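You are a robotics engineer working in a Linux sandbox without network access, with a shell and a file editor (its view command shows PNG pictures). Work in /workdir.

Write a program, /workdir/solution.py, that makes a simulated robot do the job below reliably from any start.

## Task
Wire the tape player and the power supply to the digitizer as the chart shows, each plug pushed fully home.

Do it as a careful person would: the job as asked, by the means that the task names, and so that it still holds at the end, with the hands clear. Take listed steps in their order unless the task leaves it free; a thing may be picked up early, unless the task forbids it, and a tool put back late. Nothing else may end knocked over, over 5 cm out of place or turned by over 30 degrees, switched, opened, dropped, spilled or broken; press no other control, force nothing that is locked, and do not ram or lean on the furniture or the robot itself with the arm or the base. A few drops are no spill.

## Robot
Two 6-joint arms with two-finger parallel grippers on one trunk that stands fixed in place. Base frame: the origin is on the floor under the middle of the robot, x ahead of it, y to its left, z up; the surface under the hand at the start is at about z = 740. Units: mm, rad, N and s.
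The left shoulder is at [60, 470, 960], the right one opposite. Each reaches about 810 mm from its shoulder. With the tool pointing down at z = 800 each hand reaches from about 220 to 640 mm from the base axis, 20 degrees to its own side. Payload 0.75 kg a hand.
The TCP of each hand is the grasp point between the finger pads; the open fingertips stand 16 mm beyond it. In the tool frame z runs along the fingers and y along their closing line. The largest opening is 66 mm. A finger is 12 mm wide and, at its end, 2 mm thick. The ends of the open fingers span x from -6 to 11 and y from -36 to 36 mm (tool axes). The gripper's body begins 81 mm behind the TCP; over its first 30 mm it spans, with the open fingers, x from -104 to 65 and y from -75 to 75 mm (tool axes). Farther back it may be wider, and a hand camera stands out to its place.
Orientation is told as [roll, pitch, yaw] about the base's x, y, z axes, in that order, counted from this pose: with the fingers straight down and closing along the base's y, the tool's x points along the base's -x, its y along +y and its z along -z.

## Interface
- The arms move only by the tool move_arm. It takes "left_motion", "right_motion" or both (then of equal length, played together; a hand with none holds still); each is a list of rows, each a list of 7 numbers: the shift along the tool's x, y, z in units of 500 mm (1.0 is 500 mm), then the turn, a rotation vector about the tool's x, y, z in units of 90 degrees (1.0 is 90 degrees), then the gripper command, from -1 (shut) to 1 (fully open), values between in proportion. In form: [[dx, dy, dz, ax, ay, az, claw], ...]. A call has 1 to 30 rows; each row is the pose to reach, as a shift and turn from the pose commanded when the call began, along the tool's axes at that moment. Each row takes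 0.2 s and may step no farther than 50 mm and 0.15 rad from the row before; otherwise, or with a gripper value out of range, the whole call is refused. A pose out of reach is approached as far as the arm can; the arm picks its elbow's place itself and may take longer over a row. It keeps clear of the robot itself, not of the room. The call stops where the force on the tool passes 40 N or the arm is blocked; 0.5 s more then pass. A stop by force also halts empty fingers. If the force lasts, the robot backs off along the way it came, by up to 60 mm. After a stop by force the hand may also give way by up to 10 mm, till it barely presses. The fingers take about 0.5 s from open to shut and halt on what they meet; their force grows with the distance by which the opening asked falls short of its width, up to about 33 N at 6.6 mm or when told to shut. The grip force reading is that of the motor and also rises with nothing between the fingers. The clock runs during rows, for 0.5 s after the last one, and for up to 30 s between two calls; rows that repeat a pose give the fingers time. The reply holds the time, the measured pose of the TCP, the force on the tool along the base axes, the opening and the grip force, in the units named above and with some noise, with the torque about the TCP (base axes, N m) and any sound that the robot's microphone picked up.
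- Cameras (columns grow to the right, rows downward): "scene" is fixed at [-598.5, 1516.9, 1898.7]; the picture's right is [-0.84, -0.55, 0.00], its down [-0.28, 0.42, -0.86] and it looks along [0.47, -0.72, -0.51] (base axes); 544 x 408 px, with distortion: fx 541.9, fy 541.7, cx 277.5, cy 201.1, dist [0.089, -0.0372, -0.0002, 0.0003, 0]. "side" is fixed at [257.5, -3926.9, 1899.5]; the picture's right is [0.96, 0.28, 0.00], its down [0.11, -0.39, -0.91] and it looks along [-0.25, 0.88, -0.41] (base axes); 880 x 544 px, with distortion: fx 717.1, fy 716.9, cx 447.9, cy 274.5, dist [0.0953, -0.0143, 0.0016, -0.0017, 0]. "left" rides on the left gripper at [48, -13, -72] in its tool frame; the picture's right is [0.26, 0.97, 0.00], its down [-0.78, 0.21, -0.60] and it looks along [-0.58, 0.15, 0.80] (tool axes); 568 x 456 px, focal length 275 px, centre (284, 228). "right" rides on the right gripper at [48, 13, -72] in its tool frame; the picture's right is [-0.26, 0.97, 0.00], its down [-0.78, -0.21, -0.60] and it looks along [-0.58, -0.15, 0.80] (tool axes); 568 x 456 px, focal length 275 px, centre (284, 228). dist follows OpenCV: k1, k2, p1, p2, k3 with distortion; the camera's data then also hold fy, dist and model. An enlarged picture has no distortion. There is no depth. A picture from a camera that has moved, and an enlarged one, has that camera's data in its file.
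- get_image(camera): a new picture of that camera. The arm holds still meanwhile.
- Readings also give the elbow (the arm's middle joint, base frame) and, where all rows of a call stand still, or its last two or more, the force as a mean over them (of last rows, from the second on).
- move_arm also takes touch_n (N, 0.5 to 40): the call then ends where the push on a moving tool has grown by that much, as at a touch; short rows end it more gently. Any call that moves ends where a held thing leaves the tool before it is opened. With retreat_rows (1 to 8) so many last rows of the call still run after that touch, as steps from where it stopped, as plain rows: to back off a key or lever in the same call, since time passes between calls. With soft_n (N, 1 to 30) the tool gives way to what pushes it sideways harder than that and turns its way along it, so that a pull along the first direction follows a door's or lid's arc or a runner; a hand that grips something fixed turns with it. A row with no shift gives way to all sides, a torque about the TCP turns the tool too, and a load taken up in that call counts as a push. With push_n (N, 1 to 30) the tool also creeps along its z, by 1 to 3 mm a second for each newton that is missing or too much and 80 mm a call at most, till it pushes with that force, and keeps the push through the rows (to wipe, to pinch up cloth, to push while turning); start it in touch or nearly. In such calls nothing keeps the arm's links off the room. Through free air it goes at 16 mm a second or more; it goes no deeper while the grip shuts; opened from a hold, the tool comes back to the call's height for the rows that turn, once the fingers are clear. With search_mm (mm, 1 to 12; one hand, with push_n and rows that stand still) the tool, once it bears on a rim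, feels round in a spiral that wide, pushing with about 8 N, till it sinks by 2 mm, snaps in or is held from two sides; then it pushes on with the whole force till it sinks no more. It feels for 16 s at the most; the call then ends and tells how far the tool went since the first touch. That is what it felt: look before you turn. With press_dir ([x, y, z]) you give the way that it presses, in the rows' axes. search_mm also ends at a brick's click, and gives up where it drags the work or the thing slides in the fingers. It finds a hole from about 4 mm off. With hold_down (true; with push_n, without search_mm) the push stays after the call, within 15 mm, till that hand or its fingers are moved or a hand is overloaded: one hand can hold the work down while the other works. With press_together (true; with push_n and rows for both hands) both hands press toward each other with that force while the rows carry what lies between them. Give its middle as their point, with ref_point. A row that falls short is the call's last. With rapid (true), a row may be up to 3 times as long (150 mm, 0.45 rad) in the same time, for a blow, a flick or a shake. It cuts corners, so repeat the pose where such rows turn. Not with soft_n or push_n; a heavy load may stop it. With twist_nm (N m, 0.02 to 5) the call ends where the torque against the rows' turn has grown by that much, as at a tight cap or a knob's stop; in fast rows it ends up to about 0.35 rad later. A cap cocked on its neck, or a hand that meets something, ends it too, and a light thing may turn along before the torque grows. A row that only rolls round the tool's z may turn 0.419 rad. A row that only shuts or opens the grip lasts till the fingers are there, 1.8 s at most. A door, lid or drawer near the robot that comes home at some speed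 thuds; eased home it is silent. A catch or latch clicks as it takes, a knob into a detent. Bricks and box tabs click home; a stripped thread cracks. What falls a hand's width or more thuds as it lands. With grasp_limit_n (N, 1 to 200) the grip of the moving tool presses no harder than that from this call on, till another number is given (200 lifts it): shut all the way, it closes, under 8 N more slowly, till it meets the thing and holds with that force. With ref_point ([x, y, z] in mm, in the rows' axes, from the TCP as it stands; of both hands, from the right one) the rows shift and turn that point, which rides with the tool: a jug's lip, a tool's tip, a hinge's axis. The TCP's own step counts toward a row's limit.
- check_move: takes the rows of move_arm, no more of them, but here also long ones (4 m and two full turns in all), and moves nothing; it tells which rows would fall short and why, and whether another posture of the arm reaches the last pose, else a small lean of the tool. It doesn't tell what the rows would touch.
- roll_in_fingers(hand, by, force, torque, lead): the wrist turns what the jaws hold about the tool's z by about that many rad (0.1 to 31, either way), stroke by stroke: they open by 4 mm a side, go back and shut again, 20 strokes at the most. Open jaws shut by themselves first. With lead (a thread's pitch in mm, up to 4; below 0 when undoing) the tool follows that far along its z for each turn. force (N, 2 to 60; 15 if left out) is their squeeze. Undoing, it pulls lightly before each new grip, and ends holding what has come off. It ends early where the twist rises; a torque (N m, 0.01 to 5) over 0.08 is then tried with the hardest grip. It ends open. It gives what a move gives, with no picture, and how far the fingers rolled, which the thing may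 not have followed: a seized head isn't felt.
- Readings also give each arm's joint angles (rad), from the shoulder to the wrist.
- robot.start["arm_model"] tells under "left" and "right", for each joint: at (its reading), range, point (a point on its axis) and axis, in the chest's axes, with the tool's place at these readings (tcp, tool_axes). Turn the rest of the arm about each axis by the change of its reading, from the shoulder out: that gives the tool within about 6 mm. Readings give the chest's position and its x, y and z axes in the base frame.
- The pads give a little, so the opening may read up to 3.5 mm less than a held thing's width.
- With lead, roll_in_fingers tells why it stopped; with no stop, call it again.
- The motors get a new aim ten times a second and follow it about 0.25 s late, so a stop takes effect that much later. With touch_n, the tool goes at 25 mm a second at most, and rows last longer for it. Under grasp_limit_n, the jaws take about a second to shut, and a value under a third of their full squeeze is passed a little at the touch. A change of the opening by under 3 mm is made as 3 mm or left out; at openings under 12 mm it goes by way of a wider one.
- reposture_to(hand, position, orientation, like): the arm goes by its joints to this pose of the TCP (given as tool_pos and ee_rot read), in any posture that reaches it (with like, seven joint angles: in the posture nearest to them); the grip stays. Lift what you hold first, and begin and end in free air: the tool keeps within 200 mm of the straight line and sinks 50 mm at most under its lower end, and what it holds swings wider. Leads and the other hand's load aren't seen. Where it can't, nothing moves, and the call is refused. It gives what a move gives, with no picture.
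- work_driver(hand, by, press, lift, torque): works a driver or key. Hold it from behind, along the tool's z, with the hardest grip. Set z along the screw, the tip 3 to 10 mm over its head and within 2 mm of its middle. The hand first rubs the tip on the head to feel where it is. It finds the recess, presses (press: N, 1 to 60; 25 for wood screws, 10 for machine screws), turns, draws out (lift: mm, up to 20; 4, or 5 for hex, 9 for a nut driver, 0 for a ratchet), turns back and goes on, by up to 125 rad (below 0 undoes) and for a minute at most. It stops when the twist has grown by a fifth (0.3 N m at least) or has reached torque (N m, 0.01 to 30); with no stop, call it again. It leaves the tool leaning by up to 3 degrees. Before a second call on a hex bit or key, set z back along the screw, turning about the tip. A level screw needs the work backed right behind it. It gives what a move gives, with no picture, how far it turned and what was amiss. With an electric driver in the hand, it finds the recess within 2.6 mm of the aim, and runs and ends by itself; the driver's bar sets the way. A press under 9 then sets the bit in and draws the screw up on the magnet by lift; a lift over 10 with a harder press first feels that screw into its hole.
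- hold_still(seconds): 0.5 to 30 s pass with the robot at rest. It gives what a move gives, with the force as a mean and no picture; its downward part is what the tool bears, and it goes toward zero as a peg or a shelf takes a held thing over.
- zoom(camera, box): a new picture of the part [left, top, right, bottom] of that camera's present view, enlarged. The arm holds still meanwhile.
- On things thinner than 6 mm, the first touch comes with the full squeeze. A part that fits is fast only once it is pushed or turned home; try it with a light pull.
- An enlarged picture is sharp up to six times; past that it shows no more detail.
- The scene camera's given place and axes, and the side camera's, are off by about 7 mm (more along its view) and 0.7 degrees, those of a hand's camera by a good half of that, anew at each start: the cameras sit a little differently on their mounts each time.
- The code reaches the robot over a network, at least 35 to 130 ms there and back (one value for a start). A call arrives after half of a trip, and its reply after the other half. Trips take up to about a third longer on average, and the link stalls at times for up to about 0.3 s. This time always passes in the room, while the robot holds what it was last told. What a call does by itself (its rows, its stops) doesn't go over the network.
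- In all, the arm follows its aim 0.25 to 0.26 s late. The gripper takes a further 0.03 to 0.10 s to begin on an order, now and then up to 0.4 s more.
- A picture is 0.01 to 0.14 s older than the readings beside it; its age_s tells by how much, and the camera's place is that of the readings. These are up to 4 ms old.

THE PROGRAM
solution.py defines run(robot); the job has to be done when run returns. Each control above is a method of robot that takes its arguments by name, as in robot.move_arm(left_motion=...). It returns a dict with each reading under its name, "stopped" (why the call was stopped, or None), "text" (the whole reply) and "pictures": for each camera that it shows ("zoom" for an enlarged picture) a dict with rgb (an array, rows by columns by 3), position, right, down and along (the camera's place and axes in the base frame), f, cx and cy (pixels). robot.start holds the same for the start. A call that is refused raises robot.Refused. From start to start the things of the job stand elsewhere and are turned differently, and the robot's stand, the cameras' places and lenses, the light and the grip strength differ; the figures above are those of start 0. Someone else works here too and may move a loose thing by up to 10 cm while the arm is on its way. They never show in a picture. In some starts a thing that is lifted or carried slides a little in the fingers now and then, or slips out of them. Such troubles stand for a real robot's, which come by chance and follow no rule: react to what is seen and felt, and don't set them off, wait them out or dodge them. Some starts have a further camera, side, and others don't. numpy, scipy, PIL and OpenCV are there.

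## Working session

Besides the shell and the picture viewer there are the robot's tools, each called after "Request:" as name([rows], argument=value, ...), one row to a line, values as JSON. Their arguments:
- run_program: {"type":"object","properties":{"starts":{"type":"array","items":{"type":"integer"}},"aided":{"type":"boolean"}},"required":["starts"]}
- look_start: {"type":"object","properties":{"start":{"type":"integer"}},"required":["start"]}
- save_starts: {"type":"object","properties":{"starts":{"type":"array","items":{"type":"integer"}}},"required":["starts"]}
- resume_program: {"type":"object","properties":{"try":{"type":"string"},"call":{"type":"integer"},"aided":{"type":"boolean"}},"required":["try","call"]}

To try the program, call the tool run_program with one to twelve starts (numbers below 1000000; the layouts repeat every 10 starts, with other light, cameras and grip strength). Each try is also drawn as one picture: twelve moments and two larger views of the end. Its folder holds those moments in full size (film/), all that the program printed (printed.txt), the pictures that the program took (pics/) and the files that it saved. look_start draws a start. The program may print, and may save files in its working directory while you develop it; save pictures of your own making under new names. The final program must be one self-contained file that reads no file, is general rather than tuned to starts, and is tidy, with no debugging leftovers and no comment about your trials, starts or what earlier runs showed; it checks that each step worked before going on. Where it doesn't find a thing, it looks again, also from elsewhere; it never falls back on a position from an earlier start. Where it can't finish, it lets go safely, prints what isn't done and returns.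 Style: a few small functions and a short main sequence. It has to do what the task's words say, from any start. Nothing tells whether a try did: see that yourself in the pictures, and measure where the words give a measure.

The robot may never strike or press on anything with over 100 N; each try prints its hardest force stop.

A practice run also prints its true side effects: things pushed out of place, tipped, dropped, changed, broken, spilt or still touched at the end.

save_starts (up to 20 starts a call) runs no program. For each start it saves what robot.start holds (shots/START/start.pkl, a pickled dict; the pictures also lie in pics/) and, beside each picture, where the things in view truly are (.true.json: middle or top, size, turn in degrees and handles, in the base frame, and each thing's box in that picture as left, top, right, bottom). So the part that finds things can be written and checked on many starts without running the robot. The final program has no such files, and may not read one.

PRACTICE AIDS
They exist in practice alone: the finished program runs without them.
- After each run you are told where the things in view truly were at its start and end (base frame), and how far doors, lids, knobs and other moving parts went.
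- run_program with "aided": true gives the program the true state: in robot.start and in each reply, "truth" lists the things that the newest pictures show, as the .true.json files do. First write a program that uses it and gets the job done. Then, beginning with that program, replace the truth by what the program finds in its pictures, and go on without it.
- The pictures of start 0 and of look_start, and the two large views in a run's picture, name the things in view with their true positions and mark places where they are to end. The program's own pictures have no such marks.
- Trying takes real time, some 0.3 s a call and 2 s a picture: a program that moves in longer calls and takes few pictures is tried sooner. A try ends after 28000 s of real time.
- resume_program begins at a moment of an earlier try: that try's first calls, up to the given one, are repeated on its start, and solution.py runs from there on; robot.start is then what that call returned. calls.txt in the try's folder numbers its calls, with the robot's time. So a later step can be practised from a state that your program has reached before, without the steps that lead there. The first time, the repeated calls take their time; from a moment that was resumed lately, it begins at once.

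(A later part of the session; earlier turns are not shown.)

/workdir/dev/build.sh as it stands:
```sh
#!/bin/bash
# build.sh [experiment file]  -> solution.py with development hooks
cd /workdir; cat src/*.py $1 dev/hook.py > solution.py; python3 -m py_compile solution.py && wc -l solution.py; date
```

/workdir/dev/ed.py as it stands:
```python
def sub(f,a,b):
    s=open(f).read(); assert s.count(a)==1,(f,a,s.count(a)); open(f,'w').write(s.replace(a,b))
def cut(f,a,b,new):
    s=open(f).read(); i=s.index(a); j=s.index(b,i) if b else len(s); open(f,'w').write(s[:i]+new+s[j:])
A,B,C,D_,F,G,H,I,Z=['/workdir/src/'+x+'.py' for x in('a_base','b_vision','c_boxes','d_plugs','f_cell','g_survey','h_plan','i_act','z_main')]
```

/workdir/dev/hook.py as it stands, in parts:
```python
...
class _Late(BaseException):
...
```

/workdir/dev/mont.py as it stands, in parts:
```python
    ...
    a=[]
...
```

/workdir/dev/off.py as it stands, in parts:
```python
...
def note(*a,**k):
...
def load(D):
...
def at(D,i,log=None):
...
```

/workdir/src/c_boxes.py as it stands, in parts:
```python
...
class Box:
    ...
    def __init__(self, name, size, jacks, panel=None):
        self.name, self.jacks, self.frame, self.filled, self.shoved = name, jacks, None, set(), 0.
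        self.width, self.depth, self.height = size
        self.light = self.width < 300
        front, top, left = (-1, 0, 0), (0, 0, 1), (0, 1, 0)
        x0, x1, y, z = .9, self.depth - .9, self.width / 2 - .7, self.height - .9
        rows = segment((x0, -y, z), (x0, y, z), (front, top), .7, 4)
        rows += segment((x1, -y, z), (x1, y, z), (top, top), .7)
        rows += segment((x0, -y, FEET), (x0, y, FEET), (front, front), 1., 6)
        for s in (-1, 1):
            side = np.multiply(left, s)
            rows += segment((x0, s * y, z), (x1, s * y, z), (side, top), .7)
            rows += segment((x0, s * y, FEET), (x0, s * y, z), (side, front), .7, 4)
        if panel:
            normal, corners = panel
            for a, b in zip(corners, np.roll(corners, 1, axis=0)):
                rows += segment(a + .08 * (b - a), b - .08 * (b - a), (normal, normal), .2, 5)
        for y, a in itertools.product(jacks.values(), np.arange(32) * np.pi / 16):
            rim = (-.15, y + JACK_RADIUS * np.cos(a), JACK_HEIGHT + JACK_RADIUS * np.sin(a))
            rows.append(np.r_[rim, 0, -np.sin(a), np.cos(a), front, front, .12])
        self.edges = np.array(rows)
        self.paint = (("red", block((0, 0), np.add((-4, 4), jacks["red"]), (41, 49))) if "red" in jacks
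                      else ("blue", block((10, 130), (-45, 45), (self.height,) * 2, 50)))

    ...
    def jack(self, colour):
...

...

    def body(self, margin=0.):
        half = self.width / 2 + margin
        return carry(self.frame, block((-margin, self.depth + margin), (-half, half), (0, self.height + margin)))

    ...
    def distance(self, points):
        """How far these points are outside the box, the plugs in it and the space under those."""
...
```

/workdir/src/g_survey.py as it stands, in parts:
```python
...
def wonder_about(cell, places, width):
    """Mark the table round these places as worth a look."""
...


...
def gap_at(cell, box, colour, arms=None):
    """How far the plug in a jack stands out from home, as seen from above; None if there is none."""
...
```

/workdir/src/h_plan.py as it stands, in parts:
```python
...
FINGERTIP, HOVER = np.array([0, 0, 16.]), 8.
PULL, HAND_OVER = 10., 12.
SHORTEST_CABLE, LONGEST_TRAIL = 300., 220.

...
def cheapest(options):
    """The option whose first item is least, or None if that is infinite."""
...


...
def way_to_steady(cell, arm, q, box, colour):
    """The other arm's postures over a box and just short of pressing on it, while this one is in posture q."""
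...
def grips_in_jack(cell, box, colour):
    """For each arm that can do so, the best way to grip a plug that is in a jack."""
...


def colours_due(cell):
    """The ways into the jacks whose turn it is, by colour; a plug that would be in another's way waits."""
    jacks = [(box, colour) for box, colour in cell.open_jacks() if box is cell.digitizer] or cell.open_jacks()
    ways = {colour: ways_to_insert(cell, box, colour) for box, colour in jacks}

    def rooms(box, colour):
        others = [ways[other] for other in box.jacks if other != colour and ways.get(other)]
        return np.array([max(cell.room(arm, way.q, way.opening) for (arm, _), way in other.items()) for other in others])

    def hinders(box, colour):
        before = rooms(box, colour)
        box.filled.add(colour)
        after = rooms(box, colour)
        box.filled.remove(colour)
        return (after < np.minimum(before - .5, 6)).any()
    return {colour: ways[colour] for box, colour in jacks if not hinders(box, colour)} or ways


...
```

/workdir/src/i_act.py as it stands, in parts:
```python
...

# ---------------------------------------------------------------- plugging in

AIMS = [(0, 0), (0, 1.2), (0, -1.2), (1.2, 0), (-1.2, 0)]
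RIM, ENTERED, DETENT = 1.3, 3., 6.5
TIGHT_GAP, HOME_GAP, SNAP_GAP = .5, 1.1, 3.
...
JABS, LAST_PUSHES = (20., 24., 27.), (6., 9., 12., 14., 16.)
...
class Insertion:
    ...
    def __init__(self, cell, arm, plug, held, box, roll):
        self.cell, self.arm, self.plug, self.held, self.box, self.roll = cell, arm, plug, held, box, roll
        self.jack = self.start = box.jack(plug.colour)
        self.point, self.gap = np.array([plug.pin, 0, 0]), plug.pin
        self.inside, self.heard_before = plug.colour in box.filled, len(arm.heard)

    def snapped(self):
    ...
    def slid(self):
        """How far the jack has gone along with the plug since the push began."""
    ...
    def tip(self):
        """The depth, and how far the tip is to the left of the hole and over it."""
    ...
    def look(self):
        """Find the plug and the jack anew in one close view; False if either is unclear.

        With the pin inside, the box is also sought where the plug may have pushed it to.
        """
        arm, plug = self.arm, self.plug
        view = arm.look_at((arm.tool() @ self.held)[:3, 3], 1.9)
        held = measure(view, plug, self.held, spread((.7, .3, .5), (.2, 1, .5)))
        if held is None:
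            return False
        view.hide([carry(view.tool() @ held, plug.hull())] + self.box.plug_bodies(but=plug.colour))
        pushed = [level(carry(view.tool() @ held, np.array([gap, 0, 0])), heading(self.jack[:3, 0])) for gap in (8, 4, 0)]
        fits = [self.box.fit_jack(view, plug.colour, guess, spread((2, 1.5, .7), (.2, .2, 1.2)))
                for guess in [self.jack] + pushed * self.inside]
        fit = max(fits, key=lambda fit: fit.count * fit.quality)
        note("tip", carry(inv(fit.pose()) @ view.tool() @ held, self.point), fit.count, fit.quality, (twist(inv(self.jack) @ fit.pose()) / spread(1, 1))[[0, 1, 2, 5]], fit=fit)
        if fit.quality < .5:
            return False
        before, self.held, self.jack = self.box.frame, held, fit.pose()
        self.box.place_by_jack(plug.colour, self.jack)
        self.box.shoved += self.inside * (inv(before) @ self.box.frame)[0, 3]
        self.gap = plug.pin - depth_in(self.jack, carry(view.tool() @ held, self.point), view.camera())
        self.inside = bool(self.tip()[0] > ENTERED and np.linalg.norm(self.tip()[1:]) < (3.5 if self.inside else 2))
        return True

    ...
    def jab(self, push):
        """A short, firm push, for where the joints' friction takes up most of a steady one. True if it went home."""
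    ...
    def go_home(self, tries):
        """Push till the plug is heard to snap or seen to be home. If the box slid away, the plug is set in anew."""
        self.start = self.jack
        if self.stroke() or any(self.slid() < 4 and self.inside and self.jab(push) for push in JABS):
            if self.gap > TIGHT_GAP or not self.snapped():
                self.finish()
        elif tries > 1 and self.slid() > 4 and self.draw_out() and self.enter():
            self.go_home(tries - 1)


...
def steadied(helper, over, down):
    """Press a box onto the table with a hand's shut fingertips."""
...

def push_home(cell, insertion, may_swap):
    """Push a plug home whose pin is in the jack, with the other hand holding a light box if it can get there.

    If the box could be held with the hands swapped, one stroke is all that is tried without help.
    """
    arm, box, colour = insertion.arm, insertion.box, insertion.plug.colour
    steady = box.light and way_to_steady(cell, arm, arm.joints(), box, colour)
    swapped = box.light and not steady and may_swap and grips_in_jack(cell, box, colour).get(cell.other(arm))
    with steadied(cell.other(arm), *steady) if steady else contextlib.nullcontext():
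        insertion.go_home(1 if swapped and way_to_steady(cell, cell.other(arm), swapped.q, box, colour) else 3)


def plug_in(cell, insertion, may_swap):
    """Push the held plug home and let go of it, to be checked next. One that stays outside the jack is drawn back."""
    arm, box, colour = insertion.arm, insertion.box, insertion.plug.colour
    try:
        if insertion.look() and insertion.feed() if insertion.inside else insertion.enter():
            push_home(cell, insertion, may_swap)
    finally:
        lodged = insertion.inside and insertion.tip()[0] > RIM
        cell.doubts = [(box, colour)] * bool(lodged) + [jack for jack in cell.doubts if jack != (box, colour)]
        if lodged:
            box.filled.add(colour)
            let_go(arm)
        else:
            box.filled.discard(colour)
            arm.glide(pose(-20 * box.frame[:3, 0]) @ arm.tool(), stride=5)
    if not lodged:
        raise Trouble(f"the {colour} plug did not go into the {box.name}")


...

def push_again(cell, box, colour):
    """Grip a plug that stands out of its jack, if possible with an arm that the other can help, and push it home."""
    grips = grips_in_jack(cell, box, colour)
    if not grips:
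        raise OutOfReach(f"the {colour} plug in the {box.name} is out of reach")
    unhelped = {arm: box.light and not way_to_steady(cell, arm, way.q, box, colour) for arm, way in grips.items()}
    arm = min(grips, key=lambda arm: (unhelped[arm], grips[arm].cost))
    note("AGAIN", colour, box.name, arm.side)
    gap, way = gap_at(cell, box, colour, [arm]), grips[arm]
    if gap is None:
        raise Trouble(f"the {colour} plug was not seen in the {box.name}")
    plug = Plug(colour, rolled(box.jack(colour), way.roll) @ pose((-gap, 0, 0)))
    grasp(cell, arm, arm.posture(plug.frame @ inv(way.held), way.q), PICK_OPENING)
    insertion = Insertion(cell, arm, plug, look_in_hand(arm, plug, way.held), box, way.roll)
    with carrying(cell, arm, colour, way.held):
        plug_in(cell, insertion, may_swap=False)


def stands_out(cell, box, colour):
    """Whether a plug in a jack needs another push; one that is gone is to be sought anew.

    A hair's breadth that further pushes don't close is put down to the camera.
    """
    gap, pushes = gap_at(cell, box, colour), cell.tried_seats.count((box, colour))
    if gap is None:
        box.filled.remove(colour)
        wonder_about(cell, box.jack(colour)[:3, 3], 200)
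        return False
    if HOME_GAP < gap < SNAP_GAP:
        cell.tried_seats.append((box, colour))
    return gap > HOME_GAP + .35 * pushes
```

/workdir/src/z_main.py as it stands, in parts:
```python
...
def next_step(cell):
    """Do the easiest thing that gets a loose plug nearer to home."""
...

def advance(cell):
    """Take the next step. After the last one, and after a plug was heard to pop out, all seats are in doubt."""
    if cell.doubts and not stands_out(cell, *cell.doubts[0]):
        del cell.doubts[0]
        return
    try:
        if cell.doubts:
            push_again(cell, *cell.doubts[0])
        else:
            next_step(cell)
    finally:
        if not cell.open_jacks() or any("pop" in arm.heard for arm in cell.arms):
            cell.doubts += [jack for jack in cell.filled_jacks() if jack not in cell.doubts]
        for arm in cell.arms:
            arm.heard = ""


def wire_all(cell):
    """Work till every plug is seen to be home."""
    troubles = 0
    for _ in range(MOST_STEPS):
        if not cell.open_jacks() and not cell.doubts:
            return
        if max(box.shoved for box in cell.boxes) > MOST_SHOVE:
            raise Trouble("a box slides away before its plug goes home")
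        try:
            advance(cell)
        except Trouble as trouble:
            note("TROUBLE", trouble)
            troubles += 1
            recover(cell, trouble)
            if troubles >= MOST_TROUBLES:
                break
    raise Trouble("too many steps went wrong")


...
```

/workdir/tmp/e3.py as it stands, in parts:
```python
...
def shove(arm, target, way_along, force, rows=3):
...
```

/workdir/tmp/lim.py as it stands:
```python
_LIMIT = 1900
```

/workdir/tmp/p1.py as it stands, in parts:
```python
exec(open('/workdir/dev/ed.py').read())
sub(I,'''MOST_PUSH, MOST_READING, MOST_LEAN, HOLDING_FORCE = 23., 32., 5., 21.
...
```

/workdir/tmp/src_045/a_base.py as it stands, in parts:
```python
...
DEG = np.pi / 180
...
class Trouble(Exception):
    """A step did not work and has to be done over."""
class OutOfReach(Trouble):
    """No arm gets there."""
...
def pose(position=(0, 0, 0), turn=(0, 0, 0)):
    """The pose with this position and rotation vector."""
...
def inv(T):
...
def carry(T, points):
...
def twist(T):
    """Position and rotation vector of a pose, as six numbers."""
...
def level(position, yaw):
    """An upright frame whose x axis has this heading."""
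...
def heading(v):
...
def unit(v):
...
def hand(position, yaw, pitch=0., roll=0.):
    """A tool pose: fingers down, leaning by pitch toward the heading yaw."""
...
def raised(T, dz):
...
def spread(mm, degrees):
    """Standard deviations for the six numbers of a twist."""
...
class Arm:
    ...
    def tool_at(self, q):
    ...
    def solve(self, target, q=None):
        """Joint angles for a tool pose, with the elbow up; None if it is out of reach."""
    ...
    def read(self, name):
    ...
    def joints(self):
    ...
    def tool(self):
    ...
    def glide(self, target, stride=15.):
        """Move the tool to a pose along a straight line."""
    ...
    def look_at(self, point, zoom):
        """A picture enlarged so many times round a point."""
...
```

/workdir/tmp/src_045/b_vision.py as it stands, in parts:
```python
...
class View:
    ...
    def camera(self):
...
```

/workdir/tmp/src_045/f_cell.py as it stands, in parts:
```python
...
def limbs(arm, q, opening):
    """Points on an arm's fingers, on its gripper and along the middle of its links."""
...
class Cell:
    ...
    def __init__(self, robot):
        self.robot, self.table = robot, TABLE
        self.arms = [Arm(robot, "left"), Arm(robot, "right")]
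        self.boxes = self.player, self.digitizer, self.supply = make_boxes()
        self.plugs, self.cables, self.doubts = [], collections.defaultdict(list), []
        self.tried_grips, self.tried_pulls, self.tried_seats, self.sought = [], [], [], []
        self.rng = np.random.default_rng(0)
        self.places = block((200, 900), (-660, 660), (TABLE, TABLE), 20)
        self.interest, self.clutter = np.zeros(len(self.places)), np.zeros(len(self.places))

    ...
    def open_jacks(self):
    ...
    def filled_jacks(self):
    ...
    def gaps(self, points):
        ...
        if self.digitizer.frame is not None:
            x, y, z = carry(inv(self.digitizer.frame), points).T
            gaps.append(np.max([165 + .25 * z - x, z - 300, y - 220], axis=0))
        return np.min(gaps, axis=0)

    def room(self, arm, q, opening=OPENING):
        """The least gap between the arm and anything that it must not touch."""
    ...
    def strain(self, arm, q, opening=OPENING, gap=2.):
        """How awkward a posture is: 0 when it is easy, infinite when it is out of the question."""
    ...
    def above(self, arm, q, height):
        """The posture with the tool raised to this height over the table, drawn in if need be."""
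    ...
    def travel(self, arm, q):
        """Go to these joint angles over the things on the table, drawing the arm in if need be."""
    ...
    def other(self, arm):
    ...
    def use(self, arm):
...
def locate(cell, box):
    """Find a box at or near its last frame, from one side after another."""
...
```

View /workdir/tmp/m0.png

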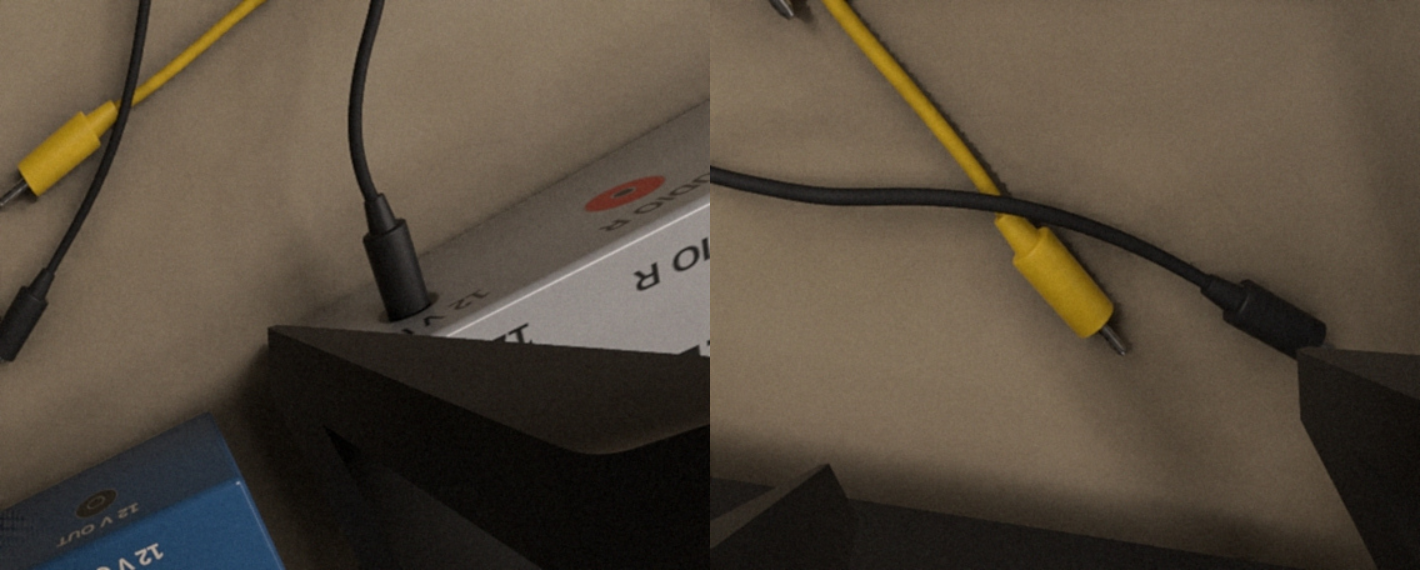

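```bash
cd /workdir; cp -r src tmp/src_046; cat > tmp/ed5.py <<'E'
exec(open('/workdir/dev/ed.py').read())
sub(C,"name, jacks, None, set(), 0.","name, jacks, None, set(), np.eye(4)")
sub(C,'''    def body(self, margin=0.):''','''    def shoved_from(self, frame):
        """Put the move from this earlier frame down to the robot."""
        self.shoved = self.shoved @ inv(frame) @ self.frame

    def shoved_at(self, y):
        """How far the robot has moved this point of the front back."""
        return carry(self.shoved, np.array([0, y, 0]))[0]

    def out_of_place(self):
        middle = np.array([self.depth / 2, 0, 0])
        return np.linalg.norm(carry(self.shoved, middle) - middle) > 35 or abs(twist(self.shoved)[5]) > 15 * DEG

    def body(self, margin=0.):''')
sub(F,"x, y, z = carry(inv(self.digitizer.frame), points).T","x, y, z = carry(self.digitizer.shoved @ inv(self.digitizer.frame), points).T")
sub(F,"self.tried_grips, self.tried_pulls, self.tried_seats, self.sought = [], [], [], []","self.tried_grips, self.tried_pulls, self.tried_seats, self.tried_shoves, self.sought = [], [], [], [], []")
sub(H,"PULL, HAND_OVER = 10., 12.","PULL, HAND_OVER = 10., 12.\nMOST_DRAW, MOST_SHOVES = 115., 6")
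sub(H,'''def colours_due(cell):''','''def helped_grips(cell, box, colour):
    """Those grips on a plug in a jack for which the other arm can hold the box."""
    grips = grips_in_jack(cell, box, colour) if box.light else {}
    return {arm: way for arm, way in grips.items() if way_to_steady(cell, arm, way.q, box, colour)}


def draw_for_help(cell, box, colour):
    """How far a box has to come forward for one hand to hold it while the other pushes; None if that can't be."""
    frame, shoved = box.frame, box.shoved
    most = MOST_DRAW + box.shoved_at(box.jacks[colour]) if cell.tried_shoves.count(box) < MOST_SHOVES / 2 else 0
    for draw in [0, *np.arange(25, most, 25)]:
        box.frame = frame @ pose((-draw, 0, 0))
        box.shoved_from(frame)
        helped = helped_grips(cell, box, colour)
        box.frame, box.shoved = frame, shoved
        if helped:
            return draw
    return None


def way_to_shove(cell, box, y, distance):
    """Arm, first posture and shift for shut fingertips that push a point of a box back, or draw it forward."""
    along, options = box.frame[:3, :3] @ (np.sign(distance), y / 280, 0), []
    for arm, clear, pitch in itertools.product(cell.arms, (12, 24, 32), np.array([5, 15, 25, 40]) * DEG):
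        spot = carry(box.frame, np.array([-clear if distance > 0 else box.depth + clear, y, box.height - 18]))
        start = hand(spot, heading(box.frame[:3, 0]), pitch) @ pose(-FINGERTIP)
        q, shift = arm.solve(start), along * (abs(distance) + 16)
        if q is not None and arm.solve(pose(shift) @ start, q) is not None:
            options.append((cell.strain(arm, q, 0, 6) + clear / 10, arm, q, shift))
    if not cheapest(options):
        raise OutOfReach(f"no hand can shift the {box.name}")
    return cheapest(options)[1:]


def colours_due(cell):''')
sub(I,'''# ---------------------------------------------------------------- plugging in
''','''def shove(cell, box, y, distance):
    """Slide a box back, or forward, by one point of it, and see where it has got to."""
    cell.tried_shoves.append(box)
    arm, q, shift = way_to_shove(cell, box, y, distance)
    before, arm.opening = box.frame, 0
    cell.travel(cell.use(arm), cell.above(arm, q, box.height + 50))
    arm.glide(arm.tool_at(q))
    try:
        box.frame = before @ pose((distance / 2, 0, 0))
        arm.glide(pose(shift) @ arm.tool_at(q), stride=6)
        note("SHOVE", box.name, y, distance, arm.side, (arm.tool() - pose(shift) @ arm.tool_at(q))[:3, 3], arm.read("force"))
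    finally:
        arm.glide(pose(-8 * unit(shift)) @ arm.tool())
        arm.glide(raised(arm.tool(), 50))
        locate(cell, box)
        box.shoved_from(before)
        note("SHOVED", twist(inv(before) @ box.frame) / spread(1, 1), twist(box.shoved) / spread(1, 1))


def put_back(cell, box):
    """Bring that end of a box back to its place which is farthest from it."""
    y = max(np.array([-1, 1]) * (box.width / 2 - 20), key=lambda y: abs(box.shoved_at(y)))
    shove(cell, box, y, -box.shoved_at(y))


# ---------------------------------------------------------------- plugging in
''')
sub(I,"        self.box.shoved += self.inside * (inv(before) @ self.box.frame)[0, 3]\n","        if self.inside:\n            self.box.shoved_from(before)\n")
sub(I,'''        self.inside, self.heard_before = plug.colour in box.filled, len(arm.heard)
''','''        self.inside, self.seen, self.heard_before = plug.colour in box.filled, False, len(arm.heard)
''')
sub(I,'''        arm, plug = self.arm, self.plug
        view = arm.look_at(''','''        arm, plug, self.seen = self.arm, self.plug, False
        view = arm.look_at(''')
sub(I,"before, self.held, self.jack = self.box.frame, held, fit.pose()","before, self.held, self.jack, self.seen = self.box.frame, held, fit.pose(), True")
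sub(I,"any(self.slid() < 4 and self.inside and self.jab(push) for push in JABS)","any(self.seen and self.inside and self.slid() < 4 and self.jab(push) for push in JABS)")
sub(I,"elif tries > 1 and self.slid() > 4 and","elif tries > 1 and self.seen and self.slid() > 4 and")
cut(I,"def push_home(cell","def plug_in(",'''def push_home(cell, insertion, may_swap):
    """Push a plug home whose pin is in the jack, with the other hand holding a light box if it can get there.

    If the box could be held after a new grip, one stroke is all that is tried without help.
    """
    arm, box, colour = insertion.arm, insertion.box, insertion.plug.colour
    steady = box.light and way_to_steady(cell, arm, arm.joints(), box, colour)
    tries = 1 if may_swap and not steady and draw_for_help(cell, box, colour) is not None else 3
    with steadied(cell.other(arm), *steady) if steady else contextlib.nullcontext():
        insertion.go_home(tries)


''')
sub(I,"lodged = insertion.inside and insertion.tip()[0] > RIM","lodged = insertion.snapped() or insertion.inside and insertion.tip()[0] > RIM")
cut(I,"def push_again(cell","    note(\"AGAIN\"",'''def push_again(cell, box, colour):
    """Grip a plug that stands out of its jack, if possible with an arm that the other can help, and push it home."""
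    grips = helped_grips(cell, box, colour) or grips_in_jack(cell, box, colour)
    if not grips:
        raise OutOfReach(f"the {colour} plug in the {box.name} is out of reach")
    arm = min(grips, key=lambda arm: grips[arm].cost)
''')
cut(I,"def stands_out(cell",None,'''def gap_to_close(cell, box, colour):
    """How far a plug stands out of its jack if it needs another push, else 0; one that is gone is to be sought anew.

    A hair's breadth that further pushes don't close is put down to the camera.
    """
    gap, pushes = gap_at(cell, box, colour), cell.tried_seats.count((box, colour))
    if gap is None:
        box.filled.remove(colour)
        wonder_about(cell, box.jack(colour)[:3, 3], 200)
        return 0
    if HOME_GAP < gap < SNAP_GAP:
        cell.tried_seats.append((box, colour))
    return gap if gap > HOME_GAP + .35 * pushes else 0


def close_gap(cell, box, colour, gap):
    """Push a plug home, or first draw its box to where both hands reach if it has not snapped in."""
    draw = gap > SNAP_GAP and draw_for_help(cell, box, colour)
    if draw:
        shove(cell, box, box.jacks[colour], -draw - 15)
    else:
        push_again(cell, box, colour)
''')
cut(Z,"def advance(cell)","def wire_all",'''def to_put_back(cell):
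    """The boxes that have all their plugs and that the robot has moved too far."""
    return [box for box in cell.boxes if box.light and box.filled == set(box.jacks) and box.out_of_place()
            and cell.tried_shoves.count(box) < MOST_SHOVES]


def advance(cell):
    """Take the next step. After the last one, and after a plug was heard to pop out, all seats are in doubt."""
    gap = cell.doubts and gap_to_close(cell, *cell.doubts[0])
    if cell.doubts and not gap:
        del cell.doubts[0]
        return
    try:
        if gap:
            close_gap(cell, *cell.doubts[0], gap)
        elif to_put_back(cell):
            put_back(cell, to_put_back(cell)[0])
        else:
            next_step(cell)
    finally:
        if not cell.open_jacks() or any("pop" in arm.heard for arm in cell.arms):
            cell.doubts += [jack for jack in cell.filled_jacks() if jack not in cell.doubts]
        for arm in cell.arms:
            arm.heard = ""


''')
sub(Z,"if not cell.open_jacks() and not cell.doubts:","if not (cell.open_jacks() or cell.doubts or to_put_back(cell)):")
sub(Z,"max(box.shoved for box in cell.boxes)","max(box.shoved_at(0) for box in cell.boxes)")
E
python3 tmp/ed5.py && cat > tmp/g3.py <<'E'
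exec(open('/workdir/dev/off.py').read())
for D,i in (('runs/046_start208',215),('runs/046_start202',228),('runs/046_start200',230)):
    cell,_=at(D,i); L,R=cell.arms; b=cell.digitizer
    for c in ('yellow','black','white'):
        t=time.time(); b.filled={'black',c}; d=draw_for_help(cell,b,c); print(D,c,d,round(time.time()-t,1))
    t=time.time(); print('supply',draw_for_help(cell,cell.supply,'black'),time.time()-t); t=time.time(); print('player',draw_for_help(cell,cell.player,'red'),time.time()-t)
    b.filled=set(b.jacks)
    for box,y,d in ((b,75,-90),(b,-80,-60),(b,100,-40),(b,-100,-40),(b,100,40),(b,-100,40),(cell.supply,35,-40),(cell.supply,-35,40)):
        try:
            a,q,s=way_to_shove(cell,box,y,d); T=inv(box.frame)@a.tool_at(q)
            print('  ',box.name,y,d,a.side,carry(T,FINGERTIP),'pitch',round(np.degrees(np.arcsin(T[0,2]))),'room',round(cell.room(a,q,0),1),'box',round(box.distance(limbs(a,q,0)[0]).min(),1),round(cell.strain(a,q,0,6),1))
        except Trouble as e: print('  ',box.name,y,d,e)
E
python3 tmp/g3.py
```

```text
runs/046_start208 yellow 75.0 1.0
runs/046_start208 black 100.0 1.1
runs/046_start208 white 75.0 1.0
supply None 0.6645770072937012
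player None 0.00014638900756835938
   digitizer 75 -90 no hand can shift the digitizer
   digitizer -80 -60 no hand can shift the digitizer
   digitizer 100 -40 no hand can shift the digitizer
   digitizer -100 -40 no hand can shift the digitizer
   digitizer 100 40 right [-12. 100.  57.] pitch 40 room 10.5 box 10.5 0.8
   digitizer -100 40 right [ -12.   -100.     56.99] pitch 40 room 10.5 box 10.5 0.8
   power supply 35 -40 no hand can shift the power supply
   power supply -35 40 right [-24. -35.  57.] pitch 5 room 17.0 box 17.0 0.8
runs/046_start202 yellow 0 1.5
runs/046_start202 black 0 1.1
runs/046_start202 white 0 1.5
supply None 0.8746216297149658
player None 9.870529174804688e-05
   digitizer 75 -90 no hand can shift the digitizer
   digitizer -80 -60 no hand can shift the digitizer
   digitizer 100 -40 no hand can shift the digitizer
   digitizer -100 -40 no hand can shift the digitizer
   digitizer 100 40 right [-12. 100.  57.] pitch 25 room 10.2 box 10.2 1.5
   digitizer -100 40 right [ -12. -100.   57.] pitch 40 room 10.5 box 10.5 0.8
   power supply 35 -40 no hand can shift the power supply
   power supply -35 40 right [-24. -35.  57.] pitch 15 room 20.8 box 20.8 0.3
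runs/046_start200 yellow 0 1.9
runs/046_start200 black 0 1.3
runs/046_start200 white 0 1.9
supply None 0.26763081550598145
player None 0.00012564659118652344
   digitizer 75 -90 no hand can shift the digitizer
   digitizer -80 -60 no hand can shift the digitizer
   digitizer 100 -40 no hand can shift the digitizer
   digitizer -100 -40 no hand can shift the digitizer
   digitizer 100 40 left [-12. 100.  57.] pitch 40 room 10.5 box 10.5 0.8
   digitizer -100 40 right [ -12. -100.   57.] pitch 15 room 8.8 box 8.8 1.2
   power supply 35 -40 no hand can shift the power supply
   power supply -35 40 right [-24. -35.  57.] pitch 5 room 17.0 box 17.0 0.0
```

```bash
cd /workdir; python3 - <<'E'
exec(open('/workdir/dev/off.py').read())
for s in range(200,210):
    D=f'runs/046_start{s}'; log=pickle.load(open(D+'/log.pkl','rb')); T={}
    for e in log:
        for t in e[2].get('truth') or []: T.setdefault(t['name'],t)
    c,d=T.get('wiring chart'),T['digitizer']
    if s==200: print(c)
    if c:
        f=level(np.r_[d['centre'][:2],740],(d['turn_deg']+90)*DEG)@pose((-70,0,0)) if 'turn_deg' in d else None
        k=[k for k in d if 'turn' in k or 'yaw' in k][0]
        f=level(np.r_[d['centre'][:2],740],(d[k]+90)*DEG)@pose((-70,0,0))
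        print(s,carry(inv(f),np.array(c['centre'])),c.get('size'),round(c[k]-d[k]))
E
```

```text
{'name': 'wiring chart', 'centre': [776.0, -153.0, 882.0], 'size': [420.0, 162.0, 284.0], 'yaw': -89.0, 'tilt': 0, 'foot_top_z': [740.0, 1024.0]}
200 [283.83 -94.52 142.  ] [420.0, 162.0, 284.0] -1
201 [305.44 -69.75 142.  ] [420.0, 162.0, 284.0] 5
202 [ 303.75 -175.9   142.  ] [420.0, 162.0, 284.0] -5
203 [ 271.01 -185.1   142.  ] [420.0, 162.0, 284.0] -10
204 [ 267.72 -152.76  142.  ] [420.0, 162.0, 284.0] -10
205 [313.13 -18.41 142.  ] [420.0, 162.0, 284.0] 4
206 [ 268.82 -180.43  142.  ] [420.0, 162.0, 284.0] -8
207 [ 304.56 -131.27  142.  ] [420.0, 162.0, 284.0] 3
208 [310.6  -90.61 142.  ] [420.0, 162.0, 284.0] 7
209 [ 300. -123.  142.] [420.0, 162.0, 284.0] -10
```

View /workdir/runs/046_start208/film.png

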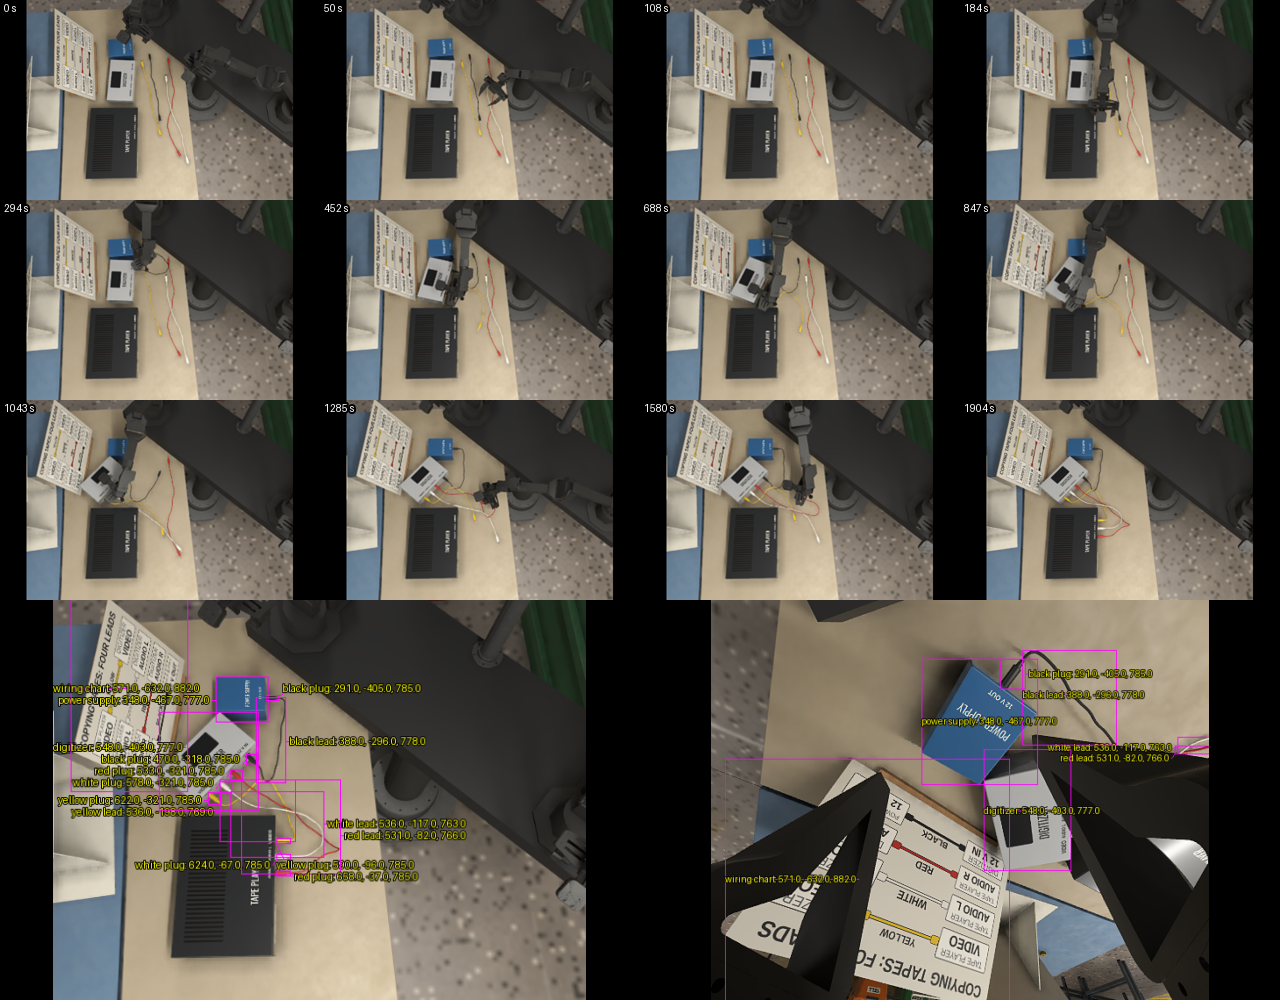

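```bash
cd /workdir; cat > tmp/ed6.py <<'E'
exec(open('/workdir/dev/ed.py').read())
sub(F,"165 + .25 * z - x","165 + .3 * z - x")
cut(H,"def way_to_shove(","def colours_due",'''def way_to_shove(cell, box, y, distance):
    """The box, arm, first posture and shift for shut fingertips that push a point of a box back, or draw it forward.

    Behind the box, the hand may use up some of the wide berth that is given to the chart.
    """
    shift, options = box.frame[:3, :3] @ (np.sign(distance), y / 280, 0) * (abs(distance) + 16), []
    for arm, clear, pitch in itertools.product(cell.arms, (12, 24, 28), np.array([12, 20, 25]) * DEG):
        spot = carry(box.frame, np.array([-clear if distance > 0 else box.depth + clear, y, box.height - 18]))
        start = hand(spot, heading(box.frame[:3, 0]), pitch) @ pose(-FINGERTIP)
        q, end = arm.solve(start), arm.solve(pose(shift) @ start)
        if q is not None and end is not None and all(other.distance(limbs(arm, q, 0)[0]).min() > 6 for other in cell.boxes):
            options.append((cell.strain(arm, q, 0, -15 if distance < 0 else 6) + clear / 10, box, arm, q, shift))
    return cheapest(options) and cheapest(options)[1:]


def way_to_put_back(cell):
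    """The shove for the end that is farthest off, of a box that has all its plugs and was moved too far; or None."""
    for box in (cell.digitizer, cell.supply):
        if box.filled == set(box.jacks) and box.out_of_place() and cell.tried_shoves.count(box) < MOST_SHOVES:
            y = max(np.array([-1, 1]) * (box.width / 2 - 20), key=lambda y: abs(box.shoved_at(y)))
            way = way_to_shove(cell, box, y, -box.shoved_at(y))
            if way:
                return way
    return None


''')
cut(I,"def shove(cell","# ---------------------------------------------------------------- plugging in",'''def shove(cell, box, arm, q, shift):
    """Slide a box over the table with shut fingertips, and see where it has got to."""
    cell.tried_shoves.append(box)
    before, arm.opening = box.frame, 0
    cell.travel(cell.use(arm), cell.above(arm, q, box.height + 50))
    arm.glide(arm.tool_at(q))
    try:
        box.frame = pose(shift / 2) @ before
        arm.glide(pose(shift) @ arm.tool_at(q), stride=6)
        note("SHOVE", box.name, shift, arm.side, (arm.tool() - pose(shift) @ arm.tool_at(q))[:3, 3], arm.read("force"))
    finally:
        arm.glide(pose(-8 * unit(shift)) @ arm.tool())
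        arm.glide(raised(arm.tool(), 50))
        locate(cell, box)
        box.shoved_from(before)
        note("SHOVED", twist(inv(before) @ box.frame) / spread(1, 1), twist(box.shoved) / spread(1, 1))


''')
sub(I,'''    if draw:
        shove(cell, box, box.jacks[colour], -draw - 15)
''','''    way = draw and way_to_shove(cell, box, box.jacks[colour], -draw - 15)
    if way:
        shove(cell, *way)
''')
cut(Z,"def to_put_back","def advance","")
sub(Z,'''        elif to_put_back(cell):
            put_back(cell, to_put_back(cell)[0])
''','''        elif way_to_put_back(cell):
            shove(cell, *way_to_put_back(cell))
''')
sub(Z,"to_put_back(cell)):\n            return","way_to_put_back(cell)):\n            return")
E
python3 tmp/ed6.py; python3 - <<'E'
s=open('/workdir/tmp/g3.py').read().replace("a,q,s=way_to_shove(cell,box,y,d);","w=way_to_shove(cell,box,y,d)\n            if not w: raise Trouble('none')\n            _,a,q,s=w;").replace("cell.strain(a,q,0,6)","cell.strain(a,q,0,-15)").replace("    for c in","    b.frame=b.frame; b.shoved=pose((8,0,0)) if '208' in D else np.eye(4)\n    for c in")
open('/workdir/tmp/g3.py','w').write(s)
E
python3 tmp/g3.py; grep -n "\.shoved\b" src/*.py | head -20
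```

```text
runs/046_start208 yellow 75.0 1.0
runs/046_start208 black 100.0 1.1
runs/046_start208 white 75.0 1.0
supply None 0.6419014930725098
player None 0.00013113021850585938
   digitizer 75 -90 right [168.  75.  57.] pitch 20 room -7.3 box 8.1 0.3
   digitizer -80 -60 right [168. -80.  57.] pitch 20 room -7.3 box 8.1 0.4
   digitizer 100 -40 right [168. 100.  57.] pitch 20 room -7.3 box 8.1 0.4
   digitizer -100 -40 right [ 168. -100.   57.] pitch 20 room -7.3 box 8.1 0.5
   digitizer 100 40 right [-12. 100.  57.] pitch 25 room 10.2 box 10.2 0.0
   digitizer -100 40 right [ -12. -100.   57.] pitch 25 room 10.2 box 10.2 0.0
   power supply 35 -40 none
   power supply -35 40 right [-12. -35.  57.] pitch 20 room 10.1 box 10.1 0.9
runs/046_start202 yellow 0 1.5
runs/046_start202 black 0 1.1
runs/046_start202 white 0 1.4
supply None 0.8253378868103027
player None 9.465217590332031e-05
   digitizer 75 -90 right [168.  75.  57.] pitch 20 room 0.7 box 8.1 0.7
   digitizer -80 -60 right [168. -80.  57.] pitch 20 room 0.7 box 8.1 0.0
   digitizer 100 -40 none
   digitizer -100 -40 right [ 168. -100.   57.] pitch 20 room 0.7 box 8.1 0.1
   digitizer 100 40 right [-12. 100.  57.] pitch 25 room 10.2 box 10.2 0.6
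   digitizer -100 40 right [ -12. -100.   57.] pitch 25 room 10.2 box 10.2 0.0
   power supply 35 -40 right [168.  35.  57.] pitch 20 room -11.0 box 8.1 1.3
   power supply -35 40 right [-12. -35.  57.] pitch 20 room 10.1 box 10.1 0.3
runs/046_start200 yellow 0 1.8
runs/046_start200 black 0 1.2
runs/046_start200 white 0 1.8
supply None 0.25197553634643555
player None 9.72747802734375e-05
   digitizer 75 -90 none
   digitizer -80 -60 none
   digitizer 100 -40 none
   digitizer -100 -40 none
   digitizer 100 40 left [-12.01 100.01  57.  ] pitch 25 room 10.2 box 10.2 0.0
   digitizer -100 40 right [ -12. -100.   57.] pitch 20 room 10.1 box 10.1 0.2
   power supply 35 -40 none
   power supply -35 40 right [-24. -35.  57.] pitch 12 room 19.8 box 19.8 0.2
src/c_boxes.py:25:        self.name, self.jacks, self.frame, self.filled, self.shoved = name, jacks, None, set(), np.eye(4)
src/c_boxes.py:75:        self.shoved = self.shoved @ inv(frame) @ self.frame
src/c_boxes.py:79:        return carry(self.shoved, np.array([0, y, 0]))[0]
src/c_boxes.py:83:        return np.linalg.norm(carry(self.shoved, middle) - middle) > 35 or abs(twist(self.shoved)[5]) > 15 * DEG
src/f_cell.py:69:            x, y, z = carry(self.digitizer.shoved @ inv(self.digitizer.frame), points).T
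src/h_plan.py:112:    frame, shoved = box.frame, box.shoved
src/h_plan.py:118:        box.frame, box.shoved = frame, shoved
src/i_act.py:139:        note("SHOVED", twist(inv(before) @ box.frame) / spread(1, 1), twist(box.shoved) / spread(1, 1))
```

```bash
cd /workdir; sed -i 's/np.array(\[12, 20, 25\]) \* DEG):/np.array([12, 20, 25, 40]) * DEG):/' src/h_plan.py; python3 - <<'E'
s=open('/workdir/dev/st2.py').read(); print(s)
E
echo "_LIMIT = 1700" > tmp/lim.py; dev/build.sh tmp/lim.py
```

```text
"st2.py RUNPREFIX: per stroke: final force, steps, shove, result"
import sys,re,glob
num=lambda s:[float(x) for x in re.findall(r'-?\d+\.?\d*(?:e-?\d+)?',s)]
for d in sorted(glob.glob(f'runs/{sys.argv[1]}_*')):
    T=open(d+'/notes.txt').read(); out=d.split('start')[1]+':'
    for m in re.finditer(r'\[(\d+)\] (JOB|AGAIN|push|TROUBLE|steady|!!|jab|heard|PULL|laying|FINISHED)(.*(?:\n   .*)*)',T):
        k,r=m[2],m[3]
        if k in('JOB','AGAIN'): out+=f" |{m[1]}{k[0]} {r.split()[0][0]}{'t' if 'tape' in r else 's' if 'supply' in r else '_' if 'False' in r else 'd'}{'L' if 'left' in r else 'R'}"
        elif k=='steady': out+=' H'
        elif k=='PULL': out+=f' |{m[1]}PULL{r.split()[0][0]}'
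        elif k=='laying': out+=' lay'
        elif k=="jab": out+=f" j{num(r)[0]:.0f}"
        elif k=="FINISHED" and len(num(r))>3: out+=f" {num(r)[2]:.1f}={num(r)[0]:.1f}(F{num(r)[3]:.0f}s{num(r)[1]:.0f})"
        elif k=='heard': out+='*' if r.strip()=='snap' and out[-3:-2]=='j' else '' if r.strip()=='snap' else ' '+r.strip().upper()
        elif k=='push':
            L=r.split('\n'); b=[num(l.split('box')[1])[0] for l in L if 'box' in l]
            out+=f" {'+' if 'True' in L[0] else '-'}F{num(L[0])[0]:.0f}s{b[-1] if b else 0:.0f}"
        elif k=='TROUBLE': out+=' !lie' if 'does not lie' in r else ' !'+r[:28].strip()
    print(out+('  CRASH' if 'Traceback' in T else ''))
    G={}
    for n,c,g in re.findall(r'GAP (tape player|digitizer|power supply) (\w+) (\S+)',T): G.setdefault(n[0]+c[0],[]).append(g[:4])
    print('     gaps',*[k+' '+'>'.join(v) for k,v in sorted(G.items())],'|',open(d+'/printed.txt').read().strip()[-110:])

2100 solution.py
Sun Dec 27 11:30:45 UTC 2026
```

Request:
run_program(starts=[208,108], aided=true)

```text
start 208: the program ran to its end; ended at 1157 s after 759 calls; force stops 1, the hardest at 40 N; side effects: none; picture: runs/047_start208/film.png
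truly, at the start (base frame, mm): yellow lead middle [447.0, -150.0, 743.0]; yellow plug middle [570.0, 25.0, 746.0], turned -35.0 degrees; yellow plug middle [323.0, -325.0, 746.0], turned 144.0 degrees; white lead middle [449.0, 35.0, 744.0]; white plug middle [588.0, 235.0, 746.0], turned -36.0 degrees; white plug middle [300.0, -156.0, 746.0], turned 136.0 degrees; red lead middle [409.0, -26.0, 743.0]; red plug middle [588.0, 179.0, 746.0], turned 157.0 degrees; red plug middle [205.0, -219.0, 746.0], turned -40.0 degrees; black lead middle [384.0, -175.0, 743.0]; black plug middle [508.0, -29.0, 746.0], turned 137.0 degrees; black plug middle [260.0, -321.0, 746.0], turned 129.0 degrees; digitizer middle [492.0, -325.0, 777.0], turned -141.0 degrees; power supply middle [349.0, -464.0, 777.0], turned -134.0 degrees
truly, at the end (base frame, mm): yellow lead middle [464.0, -159.0, 774.0]; yellow plug middle [590.0, -97.0, 785.0], turned 42.0 degrees; yellow plug middle [515.0, -231.0, 785.0], turned 40.0 degrees; white lead middle [483.0, -70.0, 764.0]; white plug middle [624.0, -67.0, 785.0], turned 41.0 degrees; white plug middle [479.0, -258.0, 785.0], turned -144.0 degrees; red lead middle [472.0, -85.0, 759.0]; red plug middle [658.0, -37.0, 785.0], turned 41.0 degrees; red plug middle [444.0, -286.0, 785.0], turned -143.0 degrees; black lead middle [332.0, -280.0, 778.0]; black plug middle [391.0, -323.0, 785.0], turned 27.0 degrees; black plug middle [289.0, -404.0, 785.0], turned -135.0 degrees; power supply middle [349.0, -464.0, 777.0], turned -134.0 degrees; digitizer middle [506.0, -342.0, 777.0], turned -143.0 degrees; wiring chart middle [573.0, -569.0, 882.0], turned -134.0 degrees
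All plugs are home.

start 108: the program ran to its end; ended at 1080 s after 701 calls; force stops 0; side effects: none; picture: runs/047_start108/film.png
truly, at the start (base frame, mm): yellow lead middle [447.0, -150.0, 743.0]; yellow plug middle [570.0, 25.0, 746.0], turned -35.0 degrees; yellow plug middle [323.0, -325.0, 746.0], turned 144.0 degrees; white lead middle [449.0, 35.0, 744.0]; white plug middle [588.0, 235.0, 746.0], turned -36.0 degrees; white plug middle [300.0, -156.0, 746.0], turned 136.0 degrees; red lead middle [409.0, -26.0, 743.0]; red plug middle [588.0, 179.0, 746.0], turned 157.0 degrees; red plug middle [205.0, -219.0, 746.0], turned -40.0 degrees; black lead middle [384.0, -175.0, 743.0]; black plug middle [508.0, -29.0, 746.0], turned 137.0 degrees; black plug middle [260.0, -321.0, 746.0], turned 129.0 degrees; digitizer middle [492.0, -325.0, 777.0], turned -141.0 degrees; power supply middle [349.0, -464.0, 777.0], turned -134.0 degrees; wiring chart middle [573.0, -569.0, 882.0], turned -134.0 degrees
truly, at the end (base frame, mm): yellow lead middle [458.0, -151.0, 770.0]; yellow plug middle [590.0, -96.0, 785.0], turned -137.0 degrees; yellow plug middle [503.0, -220.0, 785.0], turned -142.0 degrees; white lead middle [473.0, -68.0, 762.0]; white plug middle [624.0, -67.0, 785.0], turned 40.0 degrees; white plug middle [468.0, -248.0, 785.0], turned -142.0 degrees; red lead middle [531.0, -89.0, 759.0]; red plug middle [658.0, -37.0, 785.0], turned 41.0 degrees; red plug middle [433.0, -277.0, 785.0], turned -141.0 degrees; black lead middle [328.0, -277.0, 774.0]; black plug middle [382.0, -314.0, 785.0], turned -133.0 degrees; black plug middle [288.0, -404.0, 785.0], turned -137.0 degrees; power supply middle [349.0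, -464.0, 777.0], turned -134.0 degrees; digitizer middle [497.0, -331.0, 777.0], turned -141.0 degrees; wiring chart middle [573.0, -569.0, 882.0], turned -134.0 degrees
All plugs are home.
```

```bash
cd /workdir; sed -i 's/|FINISHED)(/|FINISHED|SHOVED)(/; s/        elif k==.laying.: out+=. lay./&\n        elif k=="SHOVED": out+=f" |{m[1]}SHOVED{r}"/' dev/st2.py; python3 dev/st2.py 047; python3 dev/seat.py 047; grep -h "SHOVE\|!!" runs/047_*/notes.txt
```

```text
108: |95PULLb |142J bdR +F13s2 |199J ydR +F11s2 |265J wdR +F12s0 |329J rdR +F13s0 |393J bsR +F12s0 |441J r_L lay |476J rtR +F16s0 |541J w_L !lie |545J w_L lay |562J wtR +F15s-0 0.9=0.7(F16s-0) |625J ytR +F13s1 0.5=0.5(F16s-0)
     gaps db -0.1>0.61 dr -0.4>-0.1 dw 0.22>-0.0 dy 0.33>0.31 pb 0.08>-0.0 tr 0.0>0.46 tw 0.62>0.65 ty 0.47 | All plugs are home.
208: |108J bdR +F13s0 |171J ydR +F12s2 |238J wdR +F13s-0 0.7=1.2(F14s12) |313J rdR +F12s4 |382J bsR !lie |386J bsR +F12s1 |432J r_L lay |460J rtR -F20s-0 |526J w_L lay |548J wtR +F18s0 0.9=0.9(F16s0) |628J ytR !lie |639PULLy |662J ytR !stopped in row 1 (right han |684J ytR +F14s-1
     gaps db -0.2>-0.0 dr -0.0>-0.0 dw 0.26>0.43 dy 0.24>-0.1 pb -0.1>0.25 tr 0.31>0.71 tw 0.35>0.92 ty 0.51 | All plugs are home.
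108 tr -0.2/ 0.7 tw -0.6/ 0.8 ty -0.1/ 0.5 dy  0.5/ 0.2 dw  0.8/ 0.0 dr  0.2/-0.4 db  1.2/ 0.5 pb  1.2/-0.1
208 tr -0.2/ 0.9 tw -0.6/ 0.9 ty -0.9/ 0.6 dy  1.2/-0.1 dw  1.3/ 0.4 dr  0.0/-0.4 db  0.0/-0.4 pb  0.5/-0.1
[675] !! move_arm stopped in row 1 (right hand): the force on the tool passed its limit at 40 N (the readings are from after the stop); the commanded pose is now the measured one
```

```bash
cd /workdir; cat > tmp/e31.py <<'E'
_LIMIT = 680
_push_home, _put_back, _next_step = push_home, way_to_put_back, next_step
def _forced(cell):
    return "black" if int(cell.robot.start["left_tool_pos"][1] * 10) % 3 == 0 else "yellow"

def push_home(cell, insertion, may_swap):
    global MOST_PUSH, JABS
    keep = MOST_PUSH, JABS
    if may_swap and insertion.plug.colour == _forced(cell):
        MOST_PUSH, JABS = 8.5, ()
    try:
        _push_home(cell, insertion, may_swap)
    finally:
        MOST_PUSH, JABS = keep

def way_to_put_back(cell):
    box = cell.digitizer
    filled = box.filled
    if _forced(cell) in filled:
        box.filled = set(box.jacks)
    way = _put_back(cell)
    box.filled = filled
    return way

def next_step(cell):
    if _forced(cell) in cell.digitizer.filled:
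        gap_at(cell, cell.digitizer, _forced(cell))
        raise _Late()
    _next_step(cell)
E
dev/build.sh tmp/e31.py
```

```text
2128 solution.py
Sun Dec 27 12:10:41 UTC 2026
```

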